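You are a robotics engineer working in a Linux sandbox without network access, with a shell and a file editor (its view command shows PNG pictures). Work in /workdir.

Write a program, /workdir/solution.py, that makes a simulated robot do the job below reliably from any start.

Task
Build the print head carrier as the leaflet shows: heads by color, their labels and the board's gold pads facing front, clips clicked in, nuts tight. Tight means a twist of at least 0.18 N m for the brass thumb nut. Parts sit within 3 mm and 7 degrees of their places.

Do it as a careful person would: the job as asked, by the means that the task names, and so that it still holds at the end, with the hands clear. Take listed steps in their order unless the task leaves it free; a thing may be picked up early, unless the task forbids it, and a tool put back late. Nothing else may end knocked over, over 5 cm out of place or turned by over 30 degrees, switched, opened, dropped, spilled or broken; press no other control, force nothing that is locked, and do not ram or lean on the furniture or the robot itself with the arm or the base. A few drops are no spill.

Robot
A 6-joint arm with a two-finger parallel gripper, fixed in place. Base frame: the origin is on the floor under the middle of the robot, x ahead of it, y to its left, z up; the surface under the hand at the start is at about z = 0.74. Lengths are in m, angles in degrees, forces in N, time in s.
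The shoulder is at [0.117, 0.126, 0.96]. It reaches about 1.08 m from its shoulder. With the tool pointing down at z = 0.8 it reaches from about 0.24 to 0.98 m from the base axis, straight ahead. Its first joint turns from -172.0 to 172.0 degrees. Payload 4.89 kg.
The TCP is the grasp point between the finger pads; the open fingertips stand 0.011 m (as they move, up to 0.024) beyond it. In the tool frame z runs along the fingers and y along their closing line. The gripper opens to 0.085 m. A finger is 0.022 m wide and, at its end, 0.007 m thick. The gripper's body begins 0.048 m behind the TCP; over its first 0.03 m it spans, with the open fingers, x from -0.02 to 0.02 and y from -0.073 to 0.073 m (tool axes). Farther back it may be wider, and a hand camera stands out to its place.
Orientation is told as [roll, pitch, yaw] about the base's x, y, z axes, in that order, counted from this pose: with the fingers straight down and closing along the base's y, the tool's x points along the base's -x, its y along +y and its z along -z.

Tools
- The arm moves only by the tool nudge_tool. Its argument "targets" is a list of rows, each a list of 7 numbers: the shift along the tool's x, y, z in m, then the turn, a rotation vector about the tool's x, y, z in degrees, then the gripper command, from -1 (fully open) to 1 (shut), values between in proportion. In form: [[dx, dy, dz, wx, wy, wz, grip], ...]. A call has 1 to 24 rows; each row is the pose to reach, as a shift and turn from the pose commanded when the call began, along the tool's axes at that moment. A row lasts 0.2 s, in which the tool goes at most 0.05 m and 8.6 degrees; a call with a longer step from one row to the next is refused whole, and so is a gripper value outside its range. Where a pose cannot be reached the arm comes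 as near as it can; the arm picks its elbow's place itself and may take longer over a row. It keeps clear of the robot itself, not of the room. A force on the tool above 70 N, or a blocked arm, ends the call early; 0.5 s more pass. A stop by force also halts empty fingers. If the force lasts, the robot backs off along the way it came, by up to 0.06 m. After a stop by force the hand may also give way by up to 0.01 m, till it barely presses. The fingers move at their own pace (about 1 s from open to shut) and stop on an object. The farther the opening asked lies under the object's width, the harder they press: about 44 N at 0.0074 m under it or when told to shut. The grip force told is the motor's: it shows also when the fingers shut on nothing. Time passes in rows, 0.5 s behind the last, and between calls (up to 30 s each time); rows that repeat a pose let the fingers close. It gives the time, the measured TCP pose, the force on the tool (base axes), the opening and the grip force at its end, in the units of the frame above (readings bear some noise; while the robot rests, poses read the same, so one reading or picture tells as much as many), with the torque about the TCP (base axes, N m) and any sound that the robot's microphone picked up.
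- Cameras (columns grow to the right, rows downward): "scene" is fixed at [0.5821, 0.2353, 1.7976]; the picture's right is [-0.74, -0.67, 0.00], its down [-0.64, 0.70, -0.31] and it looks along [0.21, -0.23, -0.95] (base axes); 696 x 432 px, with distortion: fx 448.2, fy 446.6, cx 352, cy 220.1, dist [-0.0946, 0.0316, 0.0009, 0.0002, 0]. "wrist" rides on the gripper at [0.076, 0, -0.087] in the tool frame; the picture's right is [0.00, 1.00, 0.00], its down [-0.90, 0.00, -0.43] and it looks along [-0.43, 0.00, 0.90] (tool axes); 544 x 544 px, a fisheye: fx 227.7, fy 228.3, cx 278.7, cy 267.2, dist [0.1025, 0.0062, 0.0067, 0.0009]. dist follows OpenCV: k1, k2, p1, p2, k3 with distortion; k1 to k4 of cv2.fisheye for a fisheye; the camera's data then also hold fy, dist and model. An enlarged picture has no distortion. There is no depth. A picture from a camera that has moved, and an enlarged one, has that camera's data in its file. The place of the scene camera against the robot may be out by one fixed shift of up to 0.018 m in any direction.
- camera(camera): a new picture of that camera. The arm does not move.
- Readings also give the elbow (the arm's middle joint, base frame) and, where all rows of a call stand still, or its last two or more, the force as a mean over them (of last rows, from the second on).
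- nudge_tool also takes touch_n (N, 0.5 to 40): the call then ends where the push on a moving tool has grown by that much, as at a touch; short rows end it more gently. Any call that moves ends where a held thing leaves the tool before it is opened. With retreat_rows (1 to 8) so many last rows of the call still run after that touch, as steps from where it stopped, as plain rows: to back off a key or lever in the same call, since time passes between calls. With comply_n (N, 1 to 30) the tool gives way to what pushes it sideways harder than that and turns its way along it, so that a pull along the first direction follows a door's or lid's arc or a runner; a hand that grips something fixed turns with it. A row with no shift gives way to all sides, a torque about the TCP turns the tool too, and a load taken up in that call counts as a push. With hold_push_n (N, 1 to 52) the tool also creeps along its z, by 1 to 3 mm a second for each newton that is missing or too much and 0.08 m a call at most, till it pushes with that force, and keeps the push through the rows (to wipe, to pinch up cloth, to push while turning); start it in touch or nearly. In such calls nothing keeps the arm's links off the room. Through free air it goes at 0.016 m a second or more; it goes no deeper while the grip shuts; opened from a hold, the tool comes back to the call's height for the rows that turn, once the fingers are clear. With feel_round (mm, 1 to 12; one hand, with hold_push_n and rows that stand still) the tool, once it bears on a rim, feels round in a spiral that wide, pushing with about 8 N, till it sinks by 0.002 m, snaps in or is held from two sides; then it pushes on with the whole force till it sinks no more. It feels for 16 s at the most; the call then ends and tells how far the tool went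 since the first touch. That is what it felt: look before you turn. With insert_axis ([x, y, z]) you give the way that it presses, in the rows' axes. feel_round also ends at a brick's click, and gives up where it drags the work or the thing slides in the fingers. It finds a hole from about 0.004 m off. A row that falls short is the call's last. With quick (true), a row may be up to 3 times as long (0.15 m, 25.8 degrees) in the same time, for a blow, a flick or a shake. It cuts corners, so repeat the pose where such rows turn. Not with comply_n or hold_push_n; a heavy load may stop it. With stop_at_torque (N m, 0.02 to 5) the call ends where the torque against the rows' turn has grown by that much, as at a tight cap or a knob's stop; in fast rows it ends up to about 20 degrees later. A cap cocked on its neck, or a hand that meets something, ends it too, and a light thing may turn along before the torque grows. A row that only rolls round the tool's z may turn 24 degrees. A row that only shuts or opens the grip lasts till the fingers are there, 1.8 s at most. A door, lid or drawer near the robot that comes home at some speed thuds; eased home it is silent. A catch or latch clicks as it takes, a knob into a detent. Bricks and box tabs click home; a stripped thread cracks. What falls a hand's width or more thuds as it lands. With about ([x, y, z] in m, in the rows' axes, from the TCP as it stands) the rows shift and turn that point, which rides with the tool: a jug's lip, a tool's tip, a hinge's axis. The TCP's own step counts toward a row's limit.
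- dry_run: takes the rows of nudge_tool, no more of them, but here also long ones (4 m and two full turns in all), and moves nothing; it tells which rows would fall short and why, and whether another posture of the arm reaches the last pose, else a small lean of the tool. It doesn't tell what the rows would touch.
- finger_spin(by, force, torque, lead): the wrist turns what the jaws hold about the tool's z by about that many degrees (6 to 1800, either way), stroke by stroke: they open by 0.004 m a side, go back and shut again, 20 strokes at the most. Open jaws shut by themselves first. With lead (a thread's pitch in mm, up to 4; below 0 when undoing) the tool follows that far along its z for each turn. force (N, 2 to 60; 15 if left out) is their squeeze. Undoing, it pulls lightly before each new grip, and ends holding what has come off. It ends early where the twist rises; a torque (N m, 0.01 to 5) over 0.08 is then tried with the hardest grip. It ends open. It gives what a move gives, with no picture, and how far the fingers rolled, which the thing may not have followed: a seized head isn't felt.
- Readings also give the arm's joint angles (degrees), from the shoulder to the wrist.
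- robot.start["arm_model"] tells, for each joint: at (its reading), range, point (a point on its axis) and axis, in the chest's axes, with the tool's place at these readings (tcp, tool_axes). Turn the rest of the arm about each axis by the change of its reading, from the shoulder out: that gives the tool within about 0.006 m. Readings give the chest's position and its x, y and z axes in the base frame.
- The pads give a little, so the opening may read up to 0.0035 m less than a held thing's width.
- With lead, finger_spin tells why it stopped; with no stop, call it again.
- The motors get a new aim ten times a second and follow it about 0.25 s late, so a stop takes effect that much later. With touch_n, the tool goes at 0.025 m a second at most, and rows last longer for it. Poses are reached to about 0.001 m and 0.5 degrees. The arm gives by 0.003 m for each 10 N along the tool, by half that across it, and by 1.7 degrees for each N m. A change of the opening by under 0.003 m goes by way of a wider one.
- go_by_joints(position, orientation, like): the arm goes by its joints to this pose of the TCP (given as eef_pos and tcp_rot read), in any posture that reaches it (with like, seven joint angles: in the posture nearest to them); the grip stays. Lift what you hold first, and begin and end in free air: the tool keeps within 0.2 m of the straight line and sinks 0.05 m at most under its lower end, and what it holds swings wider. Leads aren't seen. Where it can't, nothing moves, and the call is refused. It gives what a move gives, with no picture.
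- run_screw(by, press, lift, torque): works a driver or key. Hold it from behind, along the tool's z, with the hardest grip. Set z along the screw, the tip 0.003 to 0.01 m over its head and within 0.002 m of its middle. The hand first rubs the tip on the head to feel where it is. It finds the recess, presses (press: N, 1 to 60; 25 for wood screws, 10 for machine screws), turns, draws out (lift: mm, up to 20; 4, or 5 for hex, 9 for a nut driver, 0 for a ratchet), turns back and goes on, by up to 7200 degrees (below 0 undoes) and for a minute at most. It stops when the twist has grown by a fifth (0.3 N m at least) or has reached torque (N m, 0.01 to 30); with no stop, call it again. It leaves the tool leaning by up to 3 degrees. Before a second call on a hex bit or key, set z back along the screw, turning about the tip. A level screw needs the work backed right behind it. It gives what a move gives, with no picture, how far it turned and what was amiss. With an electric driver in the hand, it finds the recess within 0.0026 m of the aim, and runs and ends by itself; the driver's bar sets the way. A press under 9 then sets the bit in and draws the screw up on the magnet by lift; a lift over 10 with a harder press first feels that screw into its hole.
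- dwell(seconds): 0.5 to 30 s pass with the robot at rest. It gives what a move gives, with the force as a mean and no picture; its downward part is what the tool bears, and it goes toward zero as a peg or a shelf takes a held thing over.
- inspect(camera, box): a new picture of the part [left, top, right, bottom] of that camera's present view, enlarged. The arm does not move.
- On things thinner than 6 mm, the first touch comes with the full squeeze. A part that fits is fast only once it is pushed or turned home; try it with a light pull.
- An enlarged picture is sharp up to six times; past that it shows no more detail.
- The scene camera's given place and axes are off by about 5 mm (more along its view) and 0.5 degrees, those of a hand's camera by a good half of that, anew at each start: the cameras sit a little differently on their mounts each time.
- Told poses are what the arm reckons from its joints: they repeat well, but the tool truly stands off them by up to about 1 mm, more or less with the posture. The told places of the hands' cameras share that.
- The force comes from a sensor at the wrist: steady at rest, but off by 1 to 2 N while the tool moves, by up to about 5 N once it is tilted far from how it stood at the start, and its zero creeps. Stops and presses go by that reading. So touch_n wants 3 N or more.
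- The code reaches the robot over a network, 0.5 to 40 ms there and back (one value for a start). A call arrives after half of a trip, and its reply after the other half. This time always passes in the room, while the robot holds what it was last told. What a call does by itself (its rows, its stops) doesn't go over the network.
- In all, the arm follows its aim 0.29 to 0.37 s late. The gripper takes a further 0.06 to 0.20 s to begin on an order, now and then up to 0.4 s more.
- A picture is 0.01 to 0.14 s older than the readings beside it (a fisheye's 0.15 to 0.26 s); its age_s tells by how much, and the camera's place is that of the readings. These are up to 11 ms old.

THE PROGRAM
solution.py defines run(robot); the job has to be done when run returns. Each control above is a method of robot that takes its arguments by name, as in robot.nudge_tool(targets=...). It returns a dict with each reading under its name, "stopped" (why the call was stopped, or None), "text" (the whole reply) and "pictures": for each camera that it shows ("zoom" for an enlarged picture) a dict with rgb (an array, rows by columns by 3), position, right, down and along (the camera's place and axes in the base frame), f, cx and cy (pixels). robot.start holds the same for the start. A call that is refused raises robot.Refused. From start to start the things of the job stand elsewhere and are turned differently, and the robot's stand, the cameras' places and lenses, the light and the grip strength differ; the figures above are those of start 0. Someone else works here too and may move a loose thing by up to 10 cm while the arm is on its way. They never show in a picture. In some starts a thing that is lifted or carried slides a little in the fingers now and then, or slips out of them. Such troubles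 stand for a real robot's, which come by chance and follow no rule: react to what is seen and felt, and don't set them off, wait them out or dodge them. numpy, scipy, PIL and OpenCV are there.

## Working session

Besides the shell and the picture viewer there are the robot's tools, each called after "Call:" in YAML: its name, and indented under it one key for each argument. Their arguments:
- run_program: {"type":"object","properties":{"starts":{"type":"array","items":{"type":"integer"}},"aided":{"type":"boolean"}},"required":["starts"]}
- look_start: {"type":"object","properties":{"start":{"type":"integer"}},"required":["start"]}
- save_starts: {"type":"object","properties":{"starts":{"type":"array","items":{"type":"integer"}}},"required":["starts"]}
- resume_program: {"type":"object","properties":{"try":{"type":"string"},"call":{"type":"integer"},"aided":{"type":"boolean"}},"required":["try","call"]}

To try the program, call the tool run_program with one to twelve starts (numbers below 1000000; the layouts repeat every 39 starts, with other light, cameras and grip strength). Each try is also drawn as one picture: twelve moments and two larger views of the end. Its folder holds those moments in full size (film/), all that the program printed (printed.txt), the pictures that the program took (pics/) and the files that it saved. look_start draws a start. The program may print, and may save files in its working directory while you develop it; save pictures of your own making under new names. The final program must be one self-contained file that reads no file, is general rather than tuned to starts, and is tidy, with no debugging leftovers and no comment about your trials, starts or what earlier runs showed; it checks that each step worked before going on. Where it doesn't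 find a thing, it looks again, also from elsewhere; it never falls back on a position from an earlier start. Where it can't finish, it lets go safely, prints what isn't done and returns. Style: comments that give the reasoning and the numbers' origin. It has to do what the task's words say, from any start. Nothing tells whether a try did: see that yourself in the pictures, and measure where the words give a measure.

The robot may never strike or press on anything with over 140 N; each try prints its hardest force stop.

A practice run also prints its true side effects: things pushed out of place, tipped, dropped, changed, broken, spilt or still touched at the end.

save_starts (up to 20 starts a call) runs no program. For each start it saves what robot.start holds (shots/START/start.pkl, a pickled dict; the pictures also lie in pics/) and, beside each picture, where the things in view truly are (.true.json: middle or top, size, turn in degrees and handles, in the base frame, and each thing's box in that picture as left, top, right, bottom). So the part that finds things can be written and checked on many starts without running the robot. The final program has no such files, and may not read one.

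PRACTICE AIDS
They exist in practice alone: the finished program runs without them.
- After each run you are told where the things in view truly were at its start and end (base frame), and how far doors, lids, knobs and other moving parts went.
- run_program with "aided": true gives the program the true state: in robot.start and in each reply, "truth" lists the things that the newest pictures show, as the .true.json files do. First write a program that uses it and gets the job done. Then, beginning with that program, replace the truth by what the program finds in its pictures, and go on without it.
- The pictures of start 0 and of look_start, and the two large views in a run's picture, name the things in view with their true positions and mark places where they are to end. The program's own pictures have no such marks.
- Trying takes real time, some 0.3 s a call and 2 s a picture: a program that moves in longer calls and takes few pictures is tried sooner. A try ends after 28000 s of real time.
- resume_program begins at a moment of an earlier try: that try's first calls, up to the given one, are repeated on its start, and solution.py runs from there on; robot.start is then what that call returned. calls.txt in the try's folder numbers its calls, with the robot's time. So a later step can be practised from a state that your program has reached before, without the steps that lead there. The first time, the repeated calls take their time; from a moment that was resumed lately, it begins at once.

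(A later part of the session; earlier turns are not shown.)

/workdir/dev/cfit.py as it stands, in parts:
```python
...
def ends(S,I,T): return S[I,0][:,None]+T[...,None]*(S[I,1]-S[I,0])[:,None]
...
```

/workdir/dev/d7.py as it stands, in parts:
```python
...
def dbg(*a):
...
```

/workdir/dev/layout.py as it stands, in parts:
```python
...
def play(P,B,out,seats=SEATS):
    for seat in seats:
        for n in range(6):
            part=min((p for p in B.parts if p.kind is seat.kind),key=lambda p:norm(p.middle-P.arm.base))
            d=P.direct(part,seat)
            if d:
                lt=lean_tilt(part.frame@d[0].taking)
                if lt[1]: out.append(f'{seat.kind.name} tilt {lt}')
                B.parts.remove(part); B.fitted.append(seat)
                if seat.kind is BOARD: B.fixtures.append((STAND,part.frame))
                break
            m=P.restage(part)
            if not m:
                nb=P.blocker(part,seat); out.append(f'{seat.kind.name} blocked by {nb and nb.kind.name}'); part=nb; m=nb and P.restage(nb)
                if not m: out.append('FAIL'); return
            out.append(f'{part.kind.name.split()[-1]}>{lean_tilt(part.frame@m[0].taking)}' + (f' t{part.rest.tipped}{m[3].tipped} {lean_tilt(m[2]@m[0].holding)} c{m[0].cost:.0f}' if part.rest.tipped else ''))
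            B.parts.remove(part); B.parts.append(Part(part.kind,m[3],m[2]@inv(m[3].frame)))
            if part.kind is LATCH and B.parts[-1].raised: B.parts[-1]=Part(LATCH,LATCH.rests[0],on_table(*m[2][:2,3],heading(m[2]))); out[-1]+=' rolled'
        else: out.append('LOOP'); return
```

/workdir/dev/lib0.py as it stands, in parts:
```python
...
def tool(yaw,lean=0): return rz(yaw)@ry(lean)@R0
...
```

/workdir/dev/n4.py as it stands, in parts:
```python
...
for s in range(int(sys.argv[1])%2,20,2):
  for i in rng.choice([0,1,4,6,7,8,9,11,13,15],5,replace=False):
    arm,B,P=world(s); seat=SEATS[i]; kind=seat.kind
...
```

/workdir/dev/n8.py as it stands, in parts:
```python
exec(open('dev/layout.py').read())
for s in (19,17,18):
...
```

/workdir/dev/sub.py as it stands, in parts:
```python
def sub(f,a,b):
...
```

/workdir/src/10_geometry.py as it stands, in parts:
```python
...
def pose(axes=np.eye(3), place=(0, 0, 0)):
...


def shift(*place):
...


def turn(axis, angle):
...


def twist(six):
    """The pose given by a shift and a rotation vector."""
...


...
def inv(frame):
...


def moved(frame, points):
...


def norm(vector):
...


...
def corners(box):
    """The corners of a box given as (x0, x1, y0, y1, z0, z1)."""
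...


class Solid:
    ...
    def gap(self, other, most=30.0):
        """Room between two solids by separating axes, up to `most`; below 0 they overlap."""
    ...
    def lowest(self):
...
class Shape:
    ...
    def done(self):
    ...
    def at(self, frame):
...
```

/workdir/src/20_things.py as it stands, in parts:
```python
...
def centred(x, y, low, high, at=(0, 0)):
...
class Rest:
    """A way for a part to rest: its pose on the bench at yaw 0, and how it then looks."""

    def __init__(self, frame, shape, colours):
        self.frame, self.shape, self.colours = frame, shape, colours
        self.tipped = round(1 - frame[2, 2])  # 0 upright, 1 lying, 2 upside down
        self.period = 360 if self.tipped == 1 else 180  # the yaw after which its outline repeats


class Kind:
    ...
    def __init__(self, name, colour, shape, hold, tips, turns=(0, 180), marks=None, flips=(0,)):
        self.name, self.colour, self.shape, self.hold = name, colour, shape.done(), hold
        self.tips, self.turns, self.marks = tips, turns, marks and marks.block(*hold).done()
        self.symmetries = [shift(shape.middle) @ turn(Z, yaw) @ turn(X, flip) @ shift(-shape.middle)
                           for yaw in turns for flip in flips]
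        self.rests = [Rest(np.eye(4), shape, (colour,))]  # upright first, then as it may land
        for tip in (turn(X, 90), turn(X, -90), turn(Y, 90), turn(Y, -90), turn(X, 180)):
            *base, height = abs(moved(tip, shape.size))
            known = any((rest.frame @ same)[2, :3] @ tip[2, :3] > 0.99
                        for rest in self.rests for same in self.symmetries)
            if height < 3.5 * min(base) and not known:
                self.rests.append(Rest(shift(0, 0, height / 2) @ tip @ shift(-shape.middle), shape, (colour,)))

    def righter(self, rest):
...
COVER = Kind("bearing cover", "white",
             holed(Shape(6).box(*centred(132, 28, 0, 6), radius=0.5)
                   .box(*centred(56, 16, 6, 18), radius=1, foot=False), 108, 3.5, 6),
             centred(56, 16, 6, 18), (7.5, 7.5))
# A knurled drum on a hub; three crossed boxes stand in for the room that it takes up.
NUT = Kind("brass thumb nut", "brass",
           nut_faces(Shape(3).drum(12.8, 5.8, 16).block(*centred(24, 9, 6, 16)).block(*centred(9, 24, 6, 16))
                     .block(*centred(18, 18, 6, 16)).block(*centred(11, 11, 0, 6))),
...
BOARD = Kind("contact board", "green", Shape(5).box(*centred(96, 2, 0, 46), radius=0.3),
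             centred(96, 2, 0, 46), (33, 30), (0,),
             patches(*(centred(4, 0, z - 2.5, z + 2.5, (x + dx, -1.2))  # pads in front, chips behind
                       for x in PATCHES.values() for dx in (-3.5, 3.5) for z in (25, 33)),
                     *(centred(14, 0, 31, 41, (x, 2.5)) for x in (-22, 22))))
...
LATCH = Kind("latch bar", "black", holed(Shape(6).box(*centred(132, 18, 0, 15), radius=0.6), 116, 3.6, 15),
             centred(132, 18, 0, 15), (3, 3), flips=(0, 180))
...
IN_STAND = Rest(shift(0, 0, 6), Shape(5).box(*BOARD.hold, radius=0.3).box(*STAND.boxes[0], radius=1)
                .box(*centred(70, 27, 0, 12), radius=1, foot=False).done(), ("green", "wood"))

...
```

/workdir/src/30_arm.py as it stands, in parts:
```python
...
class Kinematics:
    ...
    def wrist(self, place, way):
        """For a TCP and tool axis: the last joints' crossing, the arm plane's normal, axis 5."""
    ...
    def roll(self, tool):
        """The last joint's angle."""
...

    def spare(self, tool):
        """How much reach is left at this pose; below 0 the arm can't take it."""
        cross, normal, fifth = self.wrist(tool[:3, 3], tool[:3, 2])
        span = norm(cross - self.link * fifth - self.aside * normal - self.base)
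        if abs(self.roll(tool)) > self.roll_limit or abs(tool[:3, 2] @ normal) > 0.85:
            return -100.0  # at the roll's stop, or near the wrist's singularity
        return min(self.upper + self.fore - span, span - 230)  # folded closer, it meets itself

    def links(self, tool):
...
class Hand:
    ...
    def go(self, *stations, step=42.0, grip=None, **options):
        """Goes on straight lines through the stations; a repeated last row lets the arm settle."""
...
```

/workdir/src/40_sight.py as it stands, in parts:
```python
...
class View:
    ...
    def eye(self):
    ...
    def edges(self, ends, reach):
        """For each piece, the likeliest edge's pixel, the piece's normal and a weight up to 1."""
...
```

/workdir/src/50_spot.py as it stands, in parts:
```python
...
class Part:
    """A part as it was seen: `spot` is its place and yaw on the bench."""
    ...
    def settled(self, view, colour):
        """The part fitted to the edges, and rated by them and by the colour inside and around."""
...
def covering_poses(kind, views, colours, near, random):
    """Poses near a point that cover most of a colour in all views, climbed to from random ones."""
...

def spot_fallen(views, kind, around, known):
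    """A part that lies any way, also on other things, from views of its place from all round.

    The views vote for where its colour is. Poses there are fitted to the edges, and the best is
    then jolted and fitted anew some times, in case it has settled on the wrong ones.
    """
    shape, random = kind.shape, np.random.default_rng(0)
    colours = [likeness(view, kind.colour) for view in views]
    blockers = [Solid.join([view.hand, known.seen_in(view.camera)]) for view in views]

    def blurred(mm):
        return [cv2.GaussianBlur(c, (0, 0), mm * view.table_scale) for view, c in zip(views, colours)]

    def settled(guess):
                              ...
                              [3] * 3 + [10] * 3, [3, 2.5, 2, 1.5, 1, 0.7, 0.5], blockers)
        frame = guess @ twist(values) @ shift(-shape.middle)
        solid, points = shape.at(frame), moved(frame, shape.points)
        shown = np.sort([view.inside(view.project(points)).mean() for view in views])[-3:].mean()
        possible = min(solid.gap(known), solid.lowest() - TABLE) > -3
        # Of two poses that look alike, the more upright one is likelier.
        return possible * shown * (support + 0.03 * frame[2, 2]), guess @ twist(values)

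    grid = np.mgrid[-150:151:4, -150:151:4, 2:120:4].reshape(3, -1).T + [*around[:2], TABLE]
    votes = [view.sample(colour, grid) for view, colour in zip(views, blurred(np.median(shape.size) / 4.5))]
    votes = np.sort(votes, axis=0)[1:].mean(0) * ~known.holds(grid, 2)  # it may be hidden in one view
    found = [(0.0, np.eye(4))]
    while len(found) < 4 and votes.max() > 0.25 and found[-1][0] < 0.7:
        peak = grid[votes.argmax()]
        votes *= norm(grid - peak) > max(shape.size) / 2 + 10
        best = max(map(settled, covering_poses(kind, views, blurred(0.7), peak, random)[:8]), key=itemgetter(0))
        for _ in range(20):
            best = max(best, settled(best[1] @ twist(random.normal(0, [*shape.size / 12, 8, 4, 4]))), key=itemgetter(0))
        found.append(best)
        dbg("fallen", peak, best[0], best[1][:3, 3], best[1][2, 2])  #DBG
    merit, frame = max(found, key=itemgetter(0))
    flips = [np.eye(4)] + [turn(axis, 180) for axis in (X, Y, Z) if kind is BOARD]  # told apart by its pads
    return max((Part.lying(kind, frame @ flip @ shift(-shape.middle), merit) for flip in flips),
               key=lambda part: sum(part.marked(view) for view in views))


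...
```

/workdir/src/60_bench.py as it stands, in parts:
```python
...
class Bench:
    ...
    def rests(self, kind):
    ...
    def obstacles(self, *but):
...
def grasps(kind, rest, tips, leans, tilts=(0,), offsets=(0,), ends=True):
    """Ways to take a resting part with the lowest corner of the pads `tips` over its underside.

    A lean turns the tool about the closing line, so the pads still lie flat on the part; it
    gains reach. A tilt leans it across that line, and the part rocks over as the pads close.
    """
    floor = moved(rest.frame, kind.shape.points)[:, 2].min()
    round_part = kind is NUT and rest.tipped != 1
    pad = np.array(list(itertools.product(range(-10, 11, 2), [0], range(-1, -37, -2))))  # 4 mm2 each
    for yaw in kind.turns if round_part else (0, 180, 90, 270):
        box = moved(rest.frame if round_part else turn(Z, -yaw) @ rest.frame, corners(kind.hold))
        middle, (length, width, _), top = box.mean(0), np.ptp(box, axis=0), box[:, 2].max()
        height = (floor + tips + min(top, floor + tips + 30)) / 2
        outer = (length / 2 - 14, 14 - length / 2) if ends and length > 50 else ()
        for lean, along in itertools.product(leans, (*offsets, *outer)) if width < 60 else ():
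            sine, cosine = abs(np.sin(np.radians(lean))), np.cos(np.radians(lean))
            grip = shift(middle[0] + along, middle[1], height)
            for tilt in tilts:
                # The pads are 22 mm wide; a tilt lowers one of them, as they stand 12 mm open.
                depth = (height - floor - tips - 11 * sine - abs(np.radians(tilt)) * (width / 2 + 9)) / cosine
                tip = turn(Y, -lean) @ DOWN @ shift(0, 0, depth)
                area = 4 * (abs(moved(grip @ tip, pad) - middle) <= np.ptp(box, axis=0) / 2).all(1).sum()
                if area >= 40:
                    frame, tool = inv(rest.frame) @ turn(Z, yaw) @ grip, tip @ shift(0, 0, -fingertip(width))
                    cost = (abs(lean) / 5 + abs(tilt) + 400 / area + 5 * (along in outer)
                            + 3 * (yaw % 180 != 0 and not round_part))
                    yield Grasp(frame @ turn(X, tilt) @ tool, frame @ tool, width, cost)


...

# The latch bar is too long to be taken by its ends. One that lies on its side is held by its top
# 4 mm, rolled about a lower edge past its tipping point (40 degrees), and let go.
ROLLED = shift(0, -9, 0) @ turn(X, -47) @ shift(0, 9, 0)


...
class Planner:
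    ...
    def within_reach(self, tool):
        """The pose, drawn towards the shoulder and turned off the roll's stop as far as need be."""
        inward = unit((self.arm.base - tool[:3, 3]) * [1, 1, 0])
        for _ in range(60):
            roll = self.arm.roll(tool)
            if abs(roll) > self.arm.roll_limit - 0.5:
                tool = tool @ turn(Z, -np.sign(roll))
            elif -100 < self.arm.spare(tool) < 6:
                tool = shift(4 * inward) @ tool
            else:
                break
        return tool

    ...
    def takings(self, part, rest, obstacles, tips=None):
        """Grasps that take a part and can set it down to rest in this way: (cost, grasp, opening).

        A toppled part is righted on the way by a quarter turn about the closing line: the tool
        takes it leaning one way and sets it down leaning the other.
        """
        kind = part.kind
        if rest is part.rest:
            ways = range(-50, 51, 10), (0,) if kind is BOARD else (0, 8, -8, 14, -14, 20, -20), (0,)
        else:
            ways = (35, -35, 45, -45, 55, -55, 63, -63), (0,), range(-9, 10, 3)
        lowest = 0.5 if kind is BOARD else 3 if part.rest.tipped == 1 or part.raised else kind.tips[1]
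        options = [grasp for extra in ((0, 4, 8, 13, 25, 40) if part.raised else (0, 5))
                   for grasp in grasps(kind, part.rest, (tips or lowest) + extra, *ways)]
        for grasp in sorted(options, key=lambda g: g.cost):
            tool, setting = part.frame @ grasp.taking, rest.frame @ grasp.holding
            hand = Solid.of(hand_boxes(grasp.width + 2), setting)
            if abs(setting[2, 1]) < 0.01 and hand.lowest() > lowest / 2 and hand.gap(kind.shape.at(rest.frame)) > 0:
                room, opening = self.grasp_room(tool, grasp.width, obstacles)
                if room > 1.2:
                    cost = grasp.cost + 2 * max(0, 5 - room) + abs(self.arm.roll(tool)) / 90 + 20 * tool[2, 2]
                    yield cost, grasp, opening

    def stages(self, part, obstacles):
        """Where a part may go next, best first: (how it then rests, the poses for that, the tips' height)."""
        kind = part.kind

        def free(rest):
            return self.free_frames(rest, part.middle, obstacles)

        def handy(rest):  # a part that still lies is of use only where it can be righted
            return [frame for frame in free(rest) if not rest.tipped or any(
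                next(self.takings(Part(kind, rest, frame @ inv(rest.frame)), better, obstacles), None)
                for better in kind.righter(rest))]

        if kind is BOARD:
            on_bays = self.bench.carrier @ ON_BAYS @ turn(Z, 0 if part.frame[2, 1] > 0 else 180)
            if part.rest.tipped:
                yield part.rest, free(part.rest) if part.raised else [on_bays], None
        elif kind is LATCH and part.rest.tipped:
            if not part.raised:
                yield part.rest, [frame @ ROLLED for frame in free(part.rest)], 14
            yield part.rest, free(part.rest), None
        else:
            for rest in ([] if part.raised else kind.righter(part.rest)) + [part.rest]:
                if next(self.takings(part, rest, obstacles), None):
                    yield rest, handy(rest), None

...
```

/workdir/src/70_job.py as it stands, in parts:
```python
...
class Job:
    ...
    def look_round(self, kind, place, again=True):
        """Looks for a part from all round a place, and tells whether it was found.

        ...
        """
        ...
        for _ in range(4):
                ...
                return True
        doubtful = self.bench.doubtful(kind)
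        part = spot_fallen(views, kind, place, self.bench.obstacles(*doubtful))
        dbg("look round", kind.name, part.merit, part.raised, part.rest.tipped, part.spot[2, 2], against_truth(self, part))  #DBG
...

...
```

View /workdir/dev/m.png

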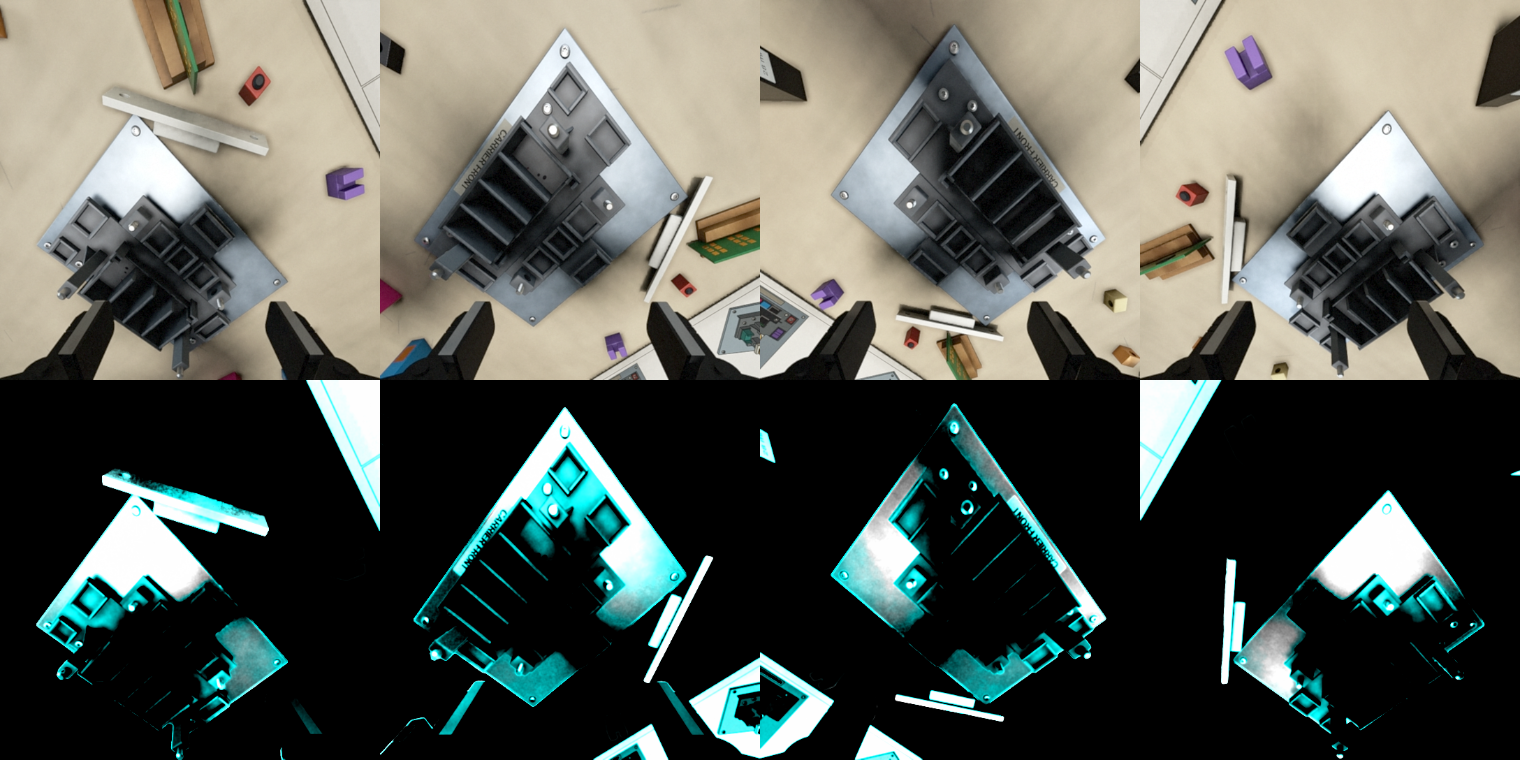

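```bash
cd /workdir; python3 - <<'E'
exec(open('dev/sub.py').read())
f='src/20_things.py'
sub(f,'''    """A way for a part to rest: its pose on the bench at yaw 0, and how it then looks."""

    def __init__(self, frame, shape, colours):
        self.frame, self.shape, self.colours = frame, shape, colours
''','''    """A way for a part to rest: its pose on the bench at yaw 0, how it looks, and the box to hold."""

    def __init__(self, frame, shape, colours, hold):
        self.frame, self.shape, self.colours, self.hold = frame, shape, colours, hold
''')
sub(f,'''        self.rests = [Rest(np.eye(4), shape, (colour,))]  # upright first, then as it may land
''','''        self.rests = [Rest(np.eye(4), shape, (colour,), hold)]  # upright first, then as it may land
''')
sub(f,'''                self.rests.append(Rest(shift(0, 0, height / 2) @ tip @ shift(-shape.middle), shape, (colour,)))
''','''                self.rests.append(self.tipped_by(tip))

    def tipped_by(self, tip, hold=None):
        """The rest in which the part, turned like this, just touches the bench."""
        frame = tip @ shift(-self.shape.middle)
        return Rest(shift(0, 0, -self.shape.at(frame).lowest()) @ frame, self.shape, (self.colour,), hold or self.hold)
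''')
sub(f,'''             centred(56, 16, 6, 18), (7.5, 7.5))
''','''             centred(56, 16, 6, 18), (7.5, 7.5))
# On its side it leans on its grip, by atan(6 / 12) past a right angle. Toppled, it is held by its plate.
COVER.rests[1:] = [COVER.tipped_by(turn(X, angle), COVER.shape.boxes[0]) for angle in (116.6, 180)]
''')
sub(f,'''.done(), ("green", "wood"))''','''.done(), ("green", "wood"), BOARD.hold)''')

f='src/30_arm.py'
sub(f,'''    def spare(self, tool):
        """How much reach is left at this pose; below 0 the arm can't take it."""
        cross, normal, fifth = self.wrist(tool[:3, 3], tool[:3, 2])
        span = norm(cross - self.link * fifth - self.aside * normal - self.base)
        if abs(self.roll(tool)) > self.roll_limit or abs(tool[:3, 2] @ normal) > 0.85:
            return -100.0  # at the roll's stop, or near the wrist's singularity
        return min(self.upper + self.fore - span, span - 230)  # folded closer, it meets itself
''','''    def span(self, tool):
        """How far the upper arm and the forearm have to reach; 0 near the wrist's singularity."""
        cross, normal, fifth = self.wrist(tool[:3, 3], tool[:3, 2])
        return norm(cross - self.link * fifth - self.aside * normal - self.base) * (abs(tool[:3, 2] @ normal) < 0.85)

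    def spare(self, tool):
        """How much reach is left at this pose; below 0 the arm can't take it."""
        if abs(self.roll(tool)) > self.roll_limit:
            return -100.0
        span = self.span(tool)
        return min(self.upper + self.fore - span, span - 190)  # the elbow's stop is at a span of 120
''')

f='src/60_bench.py'
sub(f,'''            elif -100 < self.arm.spare(tool) < 6:
''','''            elif self.arm.span(tool) > self.arm.upper + self.arm.fore - 6:
''')
sub(f,'''    floor = moved(rest.frame, kind.shape.points)[:, 2].min()
''','''    square = pose(rest.frame[:3, :3].round())
    floor = kind.shape.at(square).lowest()
''')
sub(f,'''        box = moved(rest.frame if round_part else turn(Z, -yaw) @ rest.frame, corners(kind.hold))
''','''        box = moved(square if round_part else turn(Z, -yaw) @ square, corners(rest.hold))
''')
sub(f,'''inv(rest.frame) @ turn(Z, yaw) @ grip, tip''','''inv(square) @ turn(Z, yaw) @ grip, tip''')
sub(f,'''# The latch bar is too long to be taken by its ends. One that lies on its side is held by its top
# 4 mm, rolled about a lower edge past its tipping point (40 degrees), and let go.
ROLLED = shift(0, -9, 0) @ turn(X, -47) @ shift(0, 9, 0)
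''','''# The cover and the latch bar are too long to be taken by their ends. Toppled, they are held high
# up, rolled about their length past the tipping point, and let go to fall the rest of the way.
# The angles from upright to let go at: from the side (the latch tips at 50), and from upside
# down (the cover tips at 146).
ROLLED = {1: 43, 2: 138}
''')
sub(f,'''            if abs(setting[2, 1]) < 0.01 and hand.lowest() > lowest / 2 and hand.gap(kind.shape.at(rest.frame)) > 0:
''','''            level = rest is part.rest or abs(setting[2, 1]) < 0.01
            if level and hand.lowest() > lowest / 2 and hand.gap(kind.shape.at(rest.frame)) > 0:
''')
sub(f,'''        elif kind is LATCH and part.rest.tipped:
            if not part.raised:
                yield part.rest, [frame @ ROLLED for frame in free(part.rest)], 14
            yield part.rest, free(part.rest), None
''','''        elif kind in (COVER, LATCH) and part.rest.tipped:
            frames = free(kind.tipped_by(turn(X, ROLLED[part.rest.tipped])))
            yield part.rest, [shift(0, 0, z) @ frame for z in (0, 4) for frame in frames], 14
            yield part.rest, free(part.rest), None
''')

f='src/50_spot.py'
sub(f,'''def spot_fallen(views, kind, around, known):
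    """A part that lies any way, also on other things, from views of its place from all round.

    The views vote for where its colour is. Poses there are fitted to the edges, and the best is
    then jolted and fitted anew some times, in case it has settled on the wrong ones.
    """''','''def spot_fallen(views, kind, around, known, hints):
    """A part that lies any way, also on other things, from views of its place from all round.

    Unless one of the hints (doubtful sightings) bears out, the views vote for where its colour
    is, and poses there are fitted to the edges.
    """''')
sub(f,'''    grid = np.mgrid''','''    def best_of(guesses):  # jolted and fitted anew some times, in case it has settled on wrong edges
        best = max(map(settled, guesses), key=itemgetter(0))
        for jolt in random.normal(0, [*shape.size / 12, 8, 4, 4], (20, 6)):
            best = max(best, settled(best[1] @ twist(jolt)), key=itemgetter(0))
        return best

    grid = np.mgrid''')
sub(f,'''    found = [(0.0, np.eye(4))]
    while len(found) < 4 and votes.max() > 0.25 and found[-1][0] < 0.7:
''','''    found = [best_of(part.frame @ shift(shape.middle) for part in hints) if hints else (0.0, np.eye(4))]
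    while len(found) < 4 and votes.max() > 0.25 and found[-1][0] < 0.7:
''')
sub(f,'''        best = max(map(settled, covering_poses(kind, views, blurred(0.7), peak, random)[:8]), key=itemgetter(0))
        for _ in range(20):
            best = max(best, settled(best[1] @ twist(random.normal(0, [*shape.size / 12, 8, 4, 4]))), key=itemgetter(0))
        found.append(best)
        dbg("fallen", peak, best[0], best[1][:3, 3], best[1][2, 2])  #DBG
''','''        found.append(best_of(covering_poses(kind, views, blurred(0.7), peak, random)[:8]))
        dbg("fallen", peak, found[-1][0], found[-1][1][:3, 3], found[-1][1][2, 2])  #DBG
''')
sub('src/70_job.py','self.bench.obstacles(*doubtful))','self.bench.obstacles(*doubtful), doubtful)')
sub('dev/layout.py',"if part.kind is LATCH and B.parts[-1].raised: B.parts[-1]=Part(LATCH,LATCH.rests[0],","if part.kind in (LATCH,COVER) and B.parts[-1].raised: B.parts[-1]=Part(part.kind,part.kind.rests[part.rest.tipped-1],")
E
cat dev/d7.py; cat dev/d2.py; sed -i 's/rng.choice(\[0,1,4,6,7,8,9,11,13,15\],5,replace=False)/eval(sys.argv[2])/' dev/n4.py; (timeout 550 python3 dev/n4.py 0 [3,3,3,15] > /tmp/a0 2>&1 &  timeout 550 python3 dev/n4.py 1 [3,3,3,15] > /tmp/a1 2>&1; wait); cat /tmp/a0 /tmp/a1 | cut -c1-200; python3 dev/n8.py | cut -c1-220
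```

```text
# spot_fallen on the 'round' views of runs
exec(open('dev/hv.py').read())
ims=[]; VERB=len(sys.argv)>2
def dbg(*a):
    if VERB: print('   ',*[np.round(x,2) for x in a[1:]])
for r in sorted(glob.glob('runs/'+sys.argv[1])):
    run=r[5:]; LL=views(run); groups=[]
    for i,l in enumerate(LL):
        if l['tag']=='round':
            if groups and groups[-1][-1][0]==i-1 and len(groups[-1])<4: groups[-1].append((i,l))
            else: groups.append([(i,l)])
    for G in [G for G in groups if len(G)==4][:6]:
        i,l=G[0]; kind=KINDS[l['kind']]; C=l['carrier']; B=Bench(C); B.fitted=SEATS[:l['n']]
        if VERB and str(i) not in sys.argv[2:]: continue
        tr=list({tuple(t['centre']):t for _,m in G for t in m['truth'] if t['name']==kind.name}.values())
        V=[mv(m) for _,m in G]; t0=time.time()
        p=spot_fallen(V,kind,l['at'],B.obstacles()); fr=p.frame
        if not tr: print(run,i,kind.name,'absent',round(p.merit,2)); continue
        t=min(tr,key=lambda t:norm(1000*np.array(t['centre'])-p.middle))
        print(run,i,kind.name,round(p.merit,2),p.middle-1000*np.array(t['centre']),'tilt',round(np.degrees(np.arccos(fr[2,2]))),t['tilt'],'off',round(norm((1000*np.array(t['centre'])-l['at'])[:2])),f'{time.time()-t0:.1f}s',np.round([p.marked(v) for v in V],2))
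        ims+=[over(v,kind.shape,fr,25,300) for v in (V if VERB else V[:1])]
sheet(ims,4 if VERB else 6)
exec(open('dev/hv.py').read())
import sys,time
ims=[]; VERB=len(sys.argv)>2
def dbg(*a):
    if VERB: print('   ',*[np.round(x,2) for x in a[1:]])
for run in sys.argv[1].split(','):
    LL=views(run); L=[l for l in LL if l['tag']=='drop']; C=L[0]['carrier']; B=Bench(C)
    B.fixtures.append((LEAFLET,spot_leaflet([mv(l) for l in LL if l['tag']=='survey'][:9],C)@LEAFLET_LEAN))
    for i in range(0,len(L),4):
        l=L[i]; kind=KINDS[l['kind']]
        if len(sys.argv)>2 and not any(a in kind.name for a in sys.argv[2:]): continue
        tr={tuple(t['centre']):t for m in L[i:i+4] for t in m['truth'] if t['name']==kind.name}.values()
        tr=[t for t in tr if (abs(moved(inv(C),1000*np.array(t['centre']))[:2])<[190,190]).all()]
        V=[mv(m) for m in L[i:i+4]]; t0=time.time()
        p=spot_fallen(V,kind,C[:3,3],B.obstacles()); fr=p.frame
        if not tr: print(run,kind.name,'absent',round(p.merit,2)); continue
        mid=moved(fr,kind.shape.middle); t=min(tr,key=lambda t:norm(1000*np.array(t['centre'])-mid))
        print(run,kind.name,round(p.merit,2),mid-1000*np.array(t['centre']),'tilt',round(np.degrees(np.arccos(fr[2,2]))),t['tilt'],f'{time.time()-t0:.1f}s')
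        ims.append(over(V[0],kind.shape,fr,25,260))
sheet(ims,6)
16 latch bar t 1 gap 30 r 993 OK ['bar>-30.0, -0.0 t11 -30.0, -0.0 c8', 'bar>0.0, -0.0 t11 0.0, -47.0 c5 rolled'] 1
{True: 40}
15 bearing cover t 2 gap 30 r 1022 OK ['cover>-30.0, 0.0 t22 -30.0, 0.0 c10', 'cover>0.0, -0.0 t22 0.0, -42.0 c5 rolled', 'cover>0.0, 27.0 t11 0.0, -47.0 c6 rolled'] 1
{True: 40}
19 1 [(array([629.,  65., 823.]), (313, array([350.,  65., -35.]))), (array([595.,  65., 839.]), (273, array([315.,  65., -19.]))), (array([545.,  65., 917.]), (197, array([266.,  65.,  60.])))] [ 0.91  0.   -0.42]
19 2 [(array([629.,  65., 823.]), (313, array([350.,  65., -35.]))), (array([595.,  65., 839.]), (273, array([315.,  65., -19.]))), (array([545.,  65., 917.]), (197, array([266.,  65.,  60.])))] [ 0.91  0.   -0.42]
17 1 [(array([679., 165., 823.]), (390, array([400., 165., -35.]))), (array([645., 165., 839.]), (353, array([366., 165., -19.]))), (array([595., 165., 917.]), (289, array([316., 165.,  60.])))] [ 0.91  0.   -0.42]
17 2 [(array([679., 165., 823.]), (390, array([400., 165., -35.]))), (array([645., 165., 839.]), (353, array([366., 165., -19.]))), (array([595., 165., 917.]), (289, array([316., 165.,  60.])))] [ 0.91  0.   -0.42]
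18 1 [(array([729., 115., 823.]), (421, array([450., 115., -35.]))), (array([695., 115., 839.]), (383, array([416., 115., -19.]))), (array([645., 115., 917.]), (318, array([366., 115.,  60.])))] [ 0.91  0.   -0.42]
18 2 [(array([729., 115., 823.]), (421, array([450., 115., -35.]))), (array([695., 115., 839.]), (383, array([416., 115., -19.]))), (array([645., 115., 917.]), (318, array([366., 115.,  60.])))] [ 0.91  0.   -0.42]
242.08161999999996 99.95957000000004 133.99647000000002 424.9652136980073 391.9414438498378 [ 60.    0.  959.8]
(119, array([199.,  65.,  66.]))
```

```bash
cd /workdir; ls; ls dev src; wc -l src/*; cat dev/build.sh
```

```text
__pycache__
dev
pics
runs
shots
solution.py
src
start0
dev:
a1.py
a2.py
a3.py
a4.py
b1.py
b2.py
b3.py
b4.py
b5.py
b6.py
b7.py
b8.py
b9.py
ba0.pkl
ba0.py
build.sh
c1.py
c2.py
c3.py
cal14.pkl
carriers.pkl
cfit.pkl
cfit.py
cfit2.pkl
cfit2.py
cfit3.pkl
cfit3.py
col.pkl
col.py
d1.py
d2.py
d3.py
d4.py
d5.py
d6.py
d7.py
d8.py
d9.py
data.py
det.py
drop1.py
drop2.py
e1.py
e2.py
e3.py
e4.py
e5.py
e6.py
e7.py
fallen.py
hooks.py
hv.py
k1.py
k14.pkl
k2.py
k21.pkl
k3.py
layout.py
lib0.py
load.py
m.png
m0.png
m1.png
m2.png
mont.py
n1.py
n2.py
n3.py
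n4.py
n5.py
n6.py
n7.py
n8.py
n9.py
orth.py
ortho.py
p1.py
p2.py
p3.py
pfit.py
quick.py
recal.py
recal14.py
short.sh
show.sh
src_014
sub.py
svm.py
t1.py
t2.py
t3.py
t4.py
t5.py
tab.py
tri.py
x.py

src:
10_geometry.py
20_things.py
30_arm.py
40_sight.py
45_eye.py
50_spot.py
60_bench.py
70_job.py
   241 src/10_geometry.py
   211 src/20_things.py
   164 src/30_arm.py
   172 src/40_sight.py
    37 src/45_eye.py
   329 src/50_spot.py
   386 src/60_bench.py
   435 src/70_job.py
  1975 total
#!/bin/bash
# build.sh dev | final
cd /workdir
if [ "$1" = final ]; then cat src/*.py | grep -v '#DBG' > solution.py; else cat src/*.py dev/hooks.py $2 > solution.py; fi
python3 -m py_compile solution.py && wc -l solution.py
```

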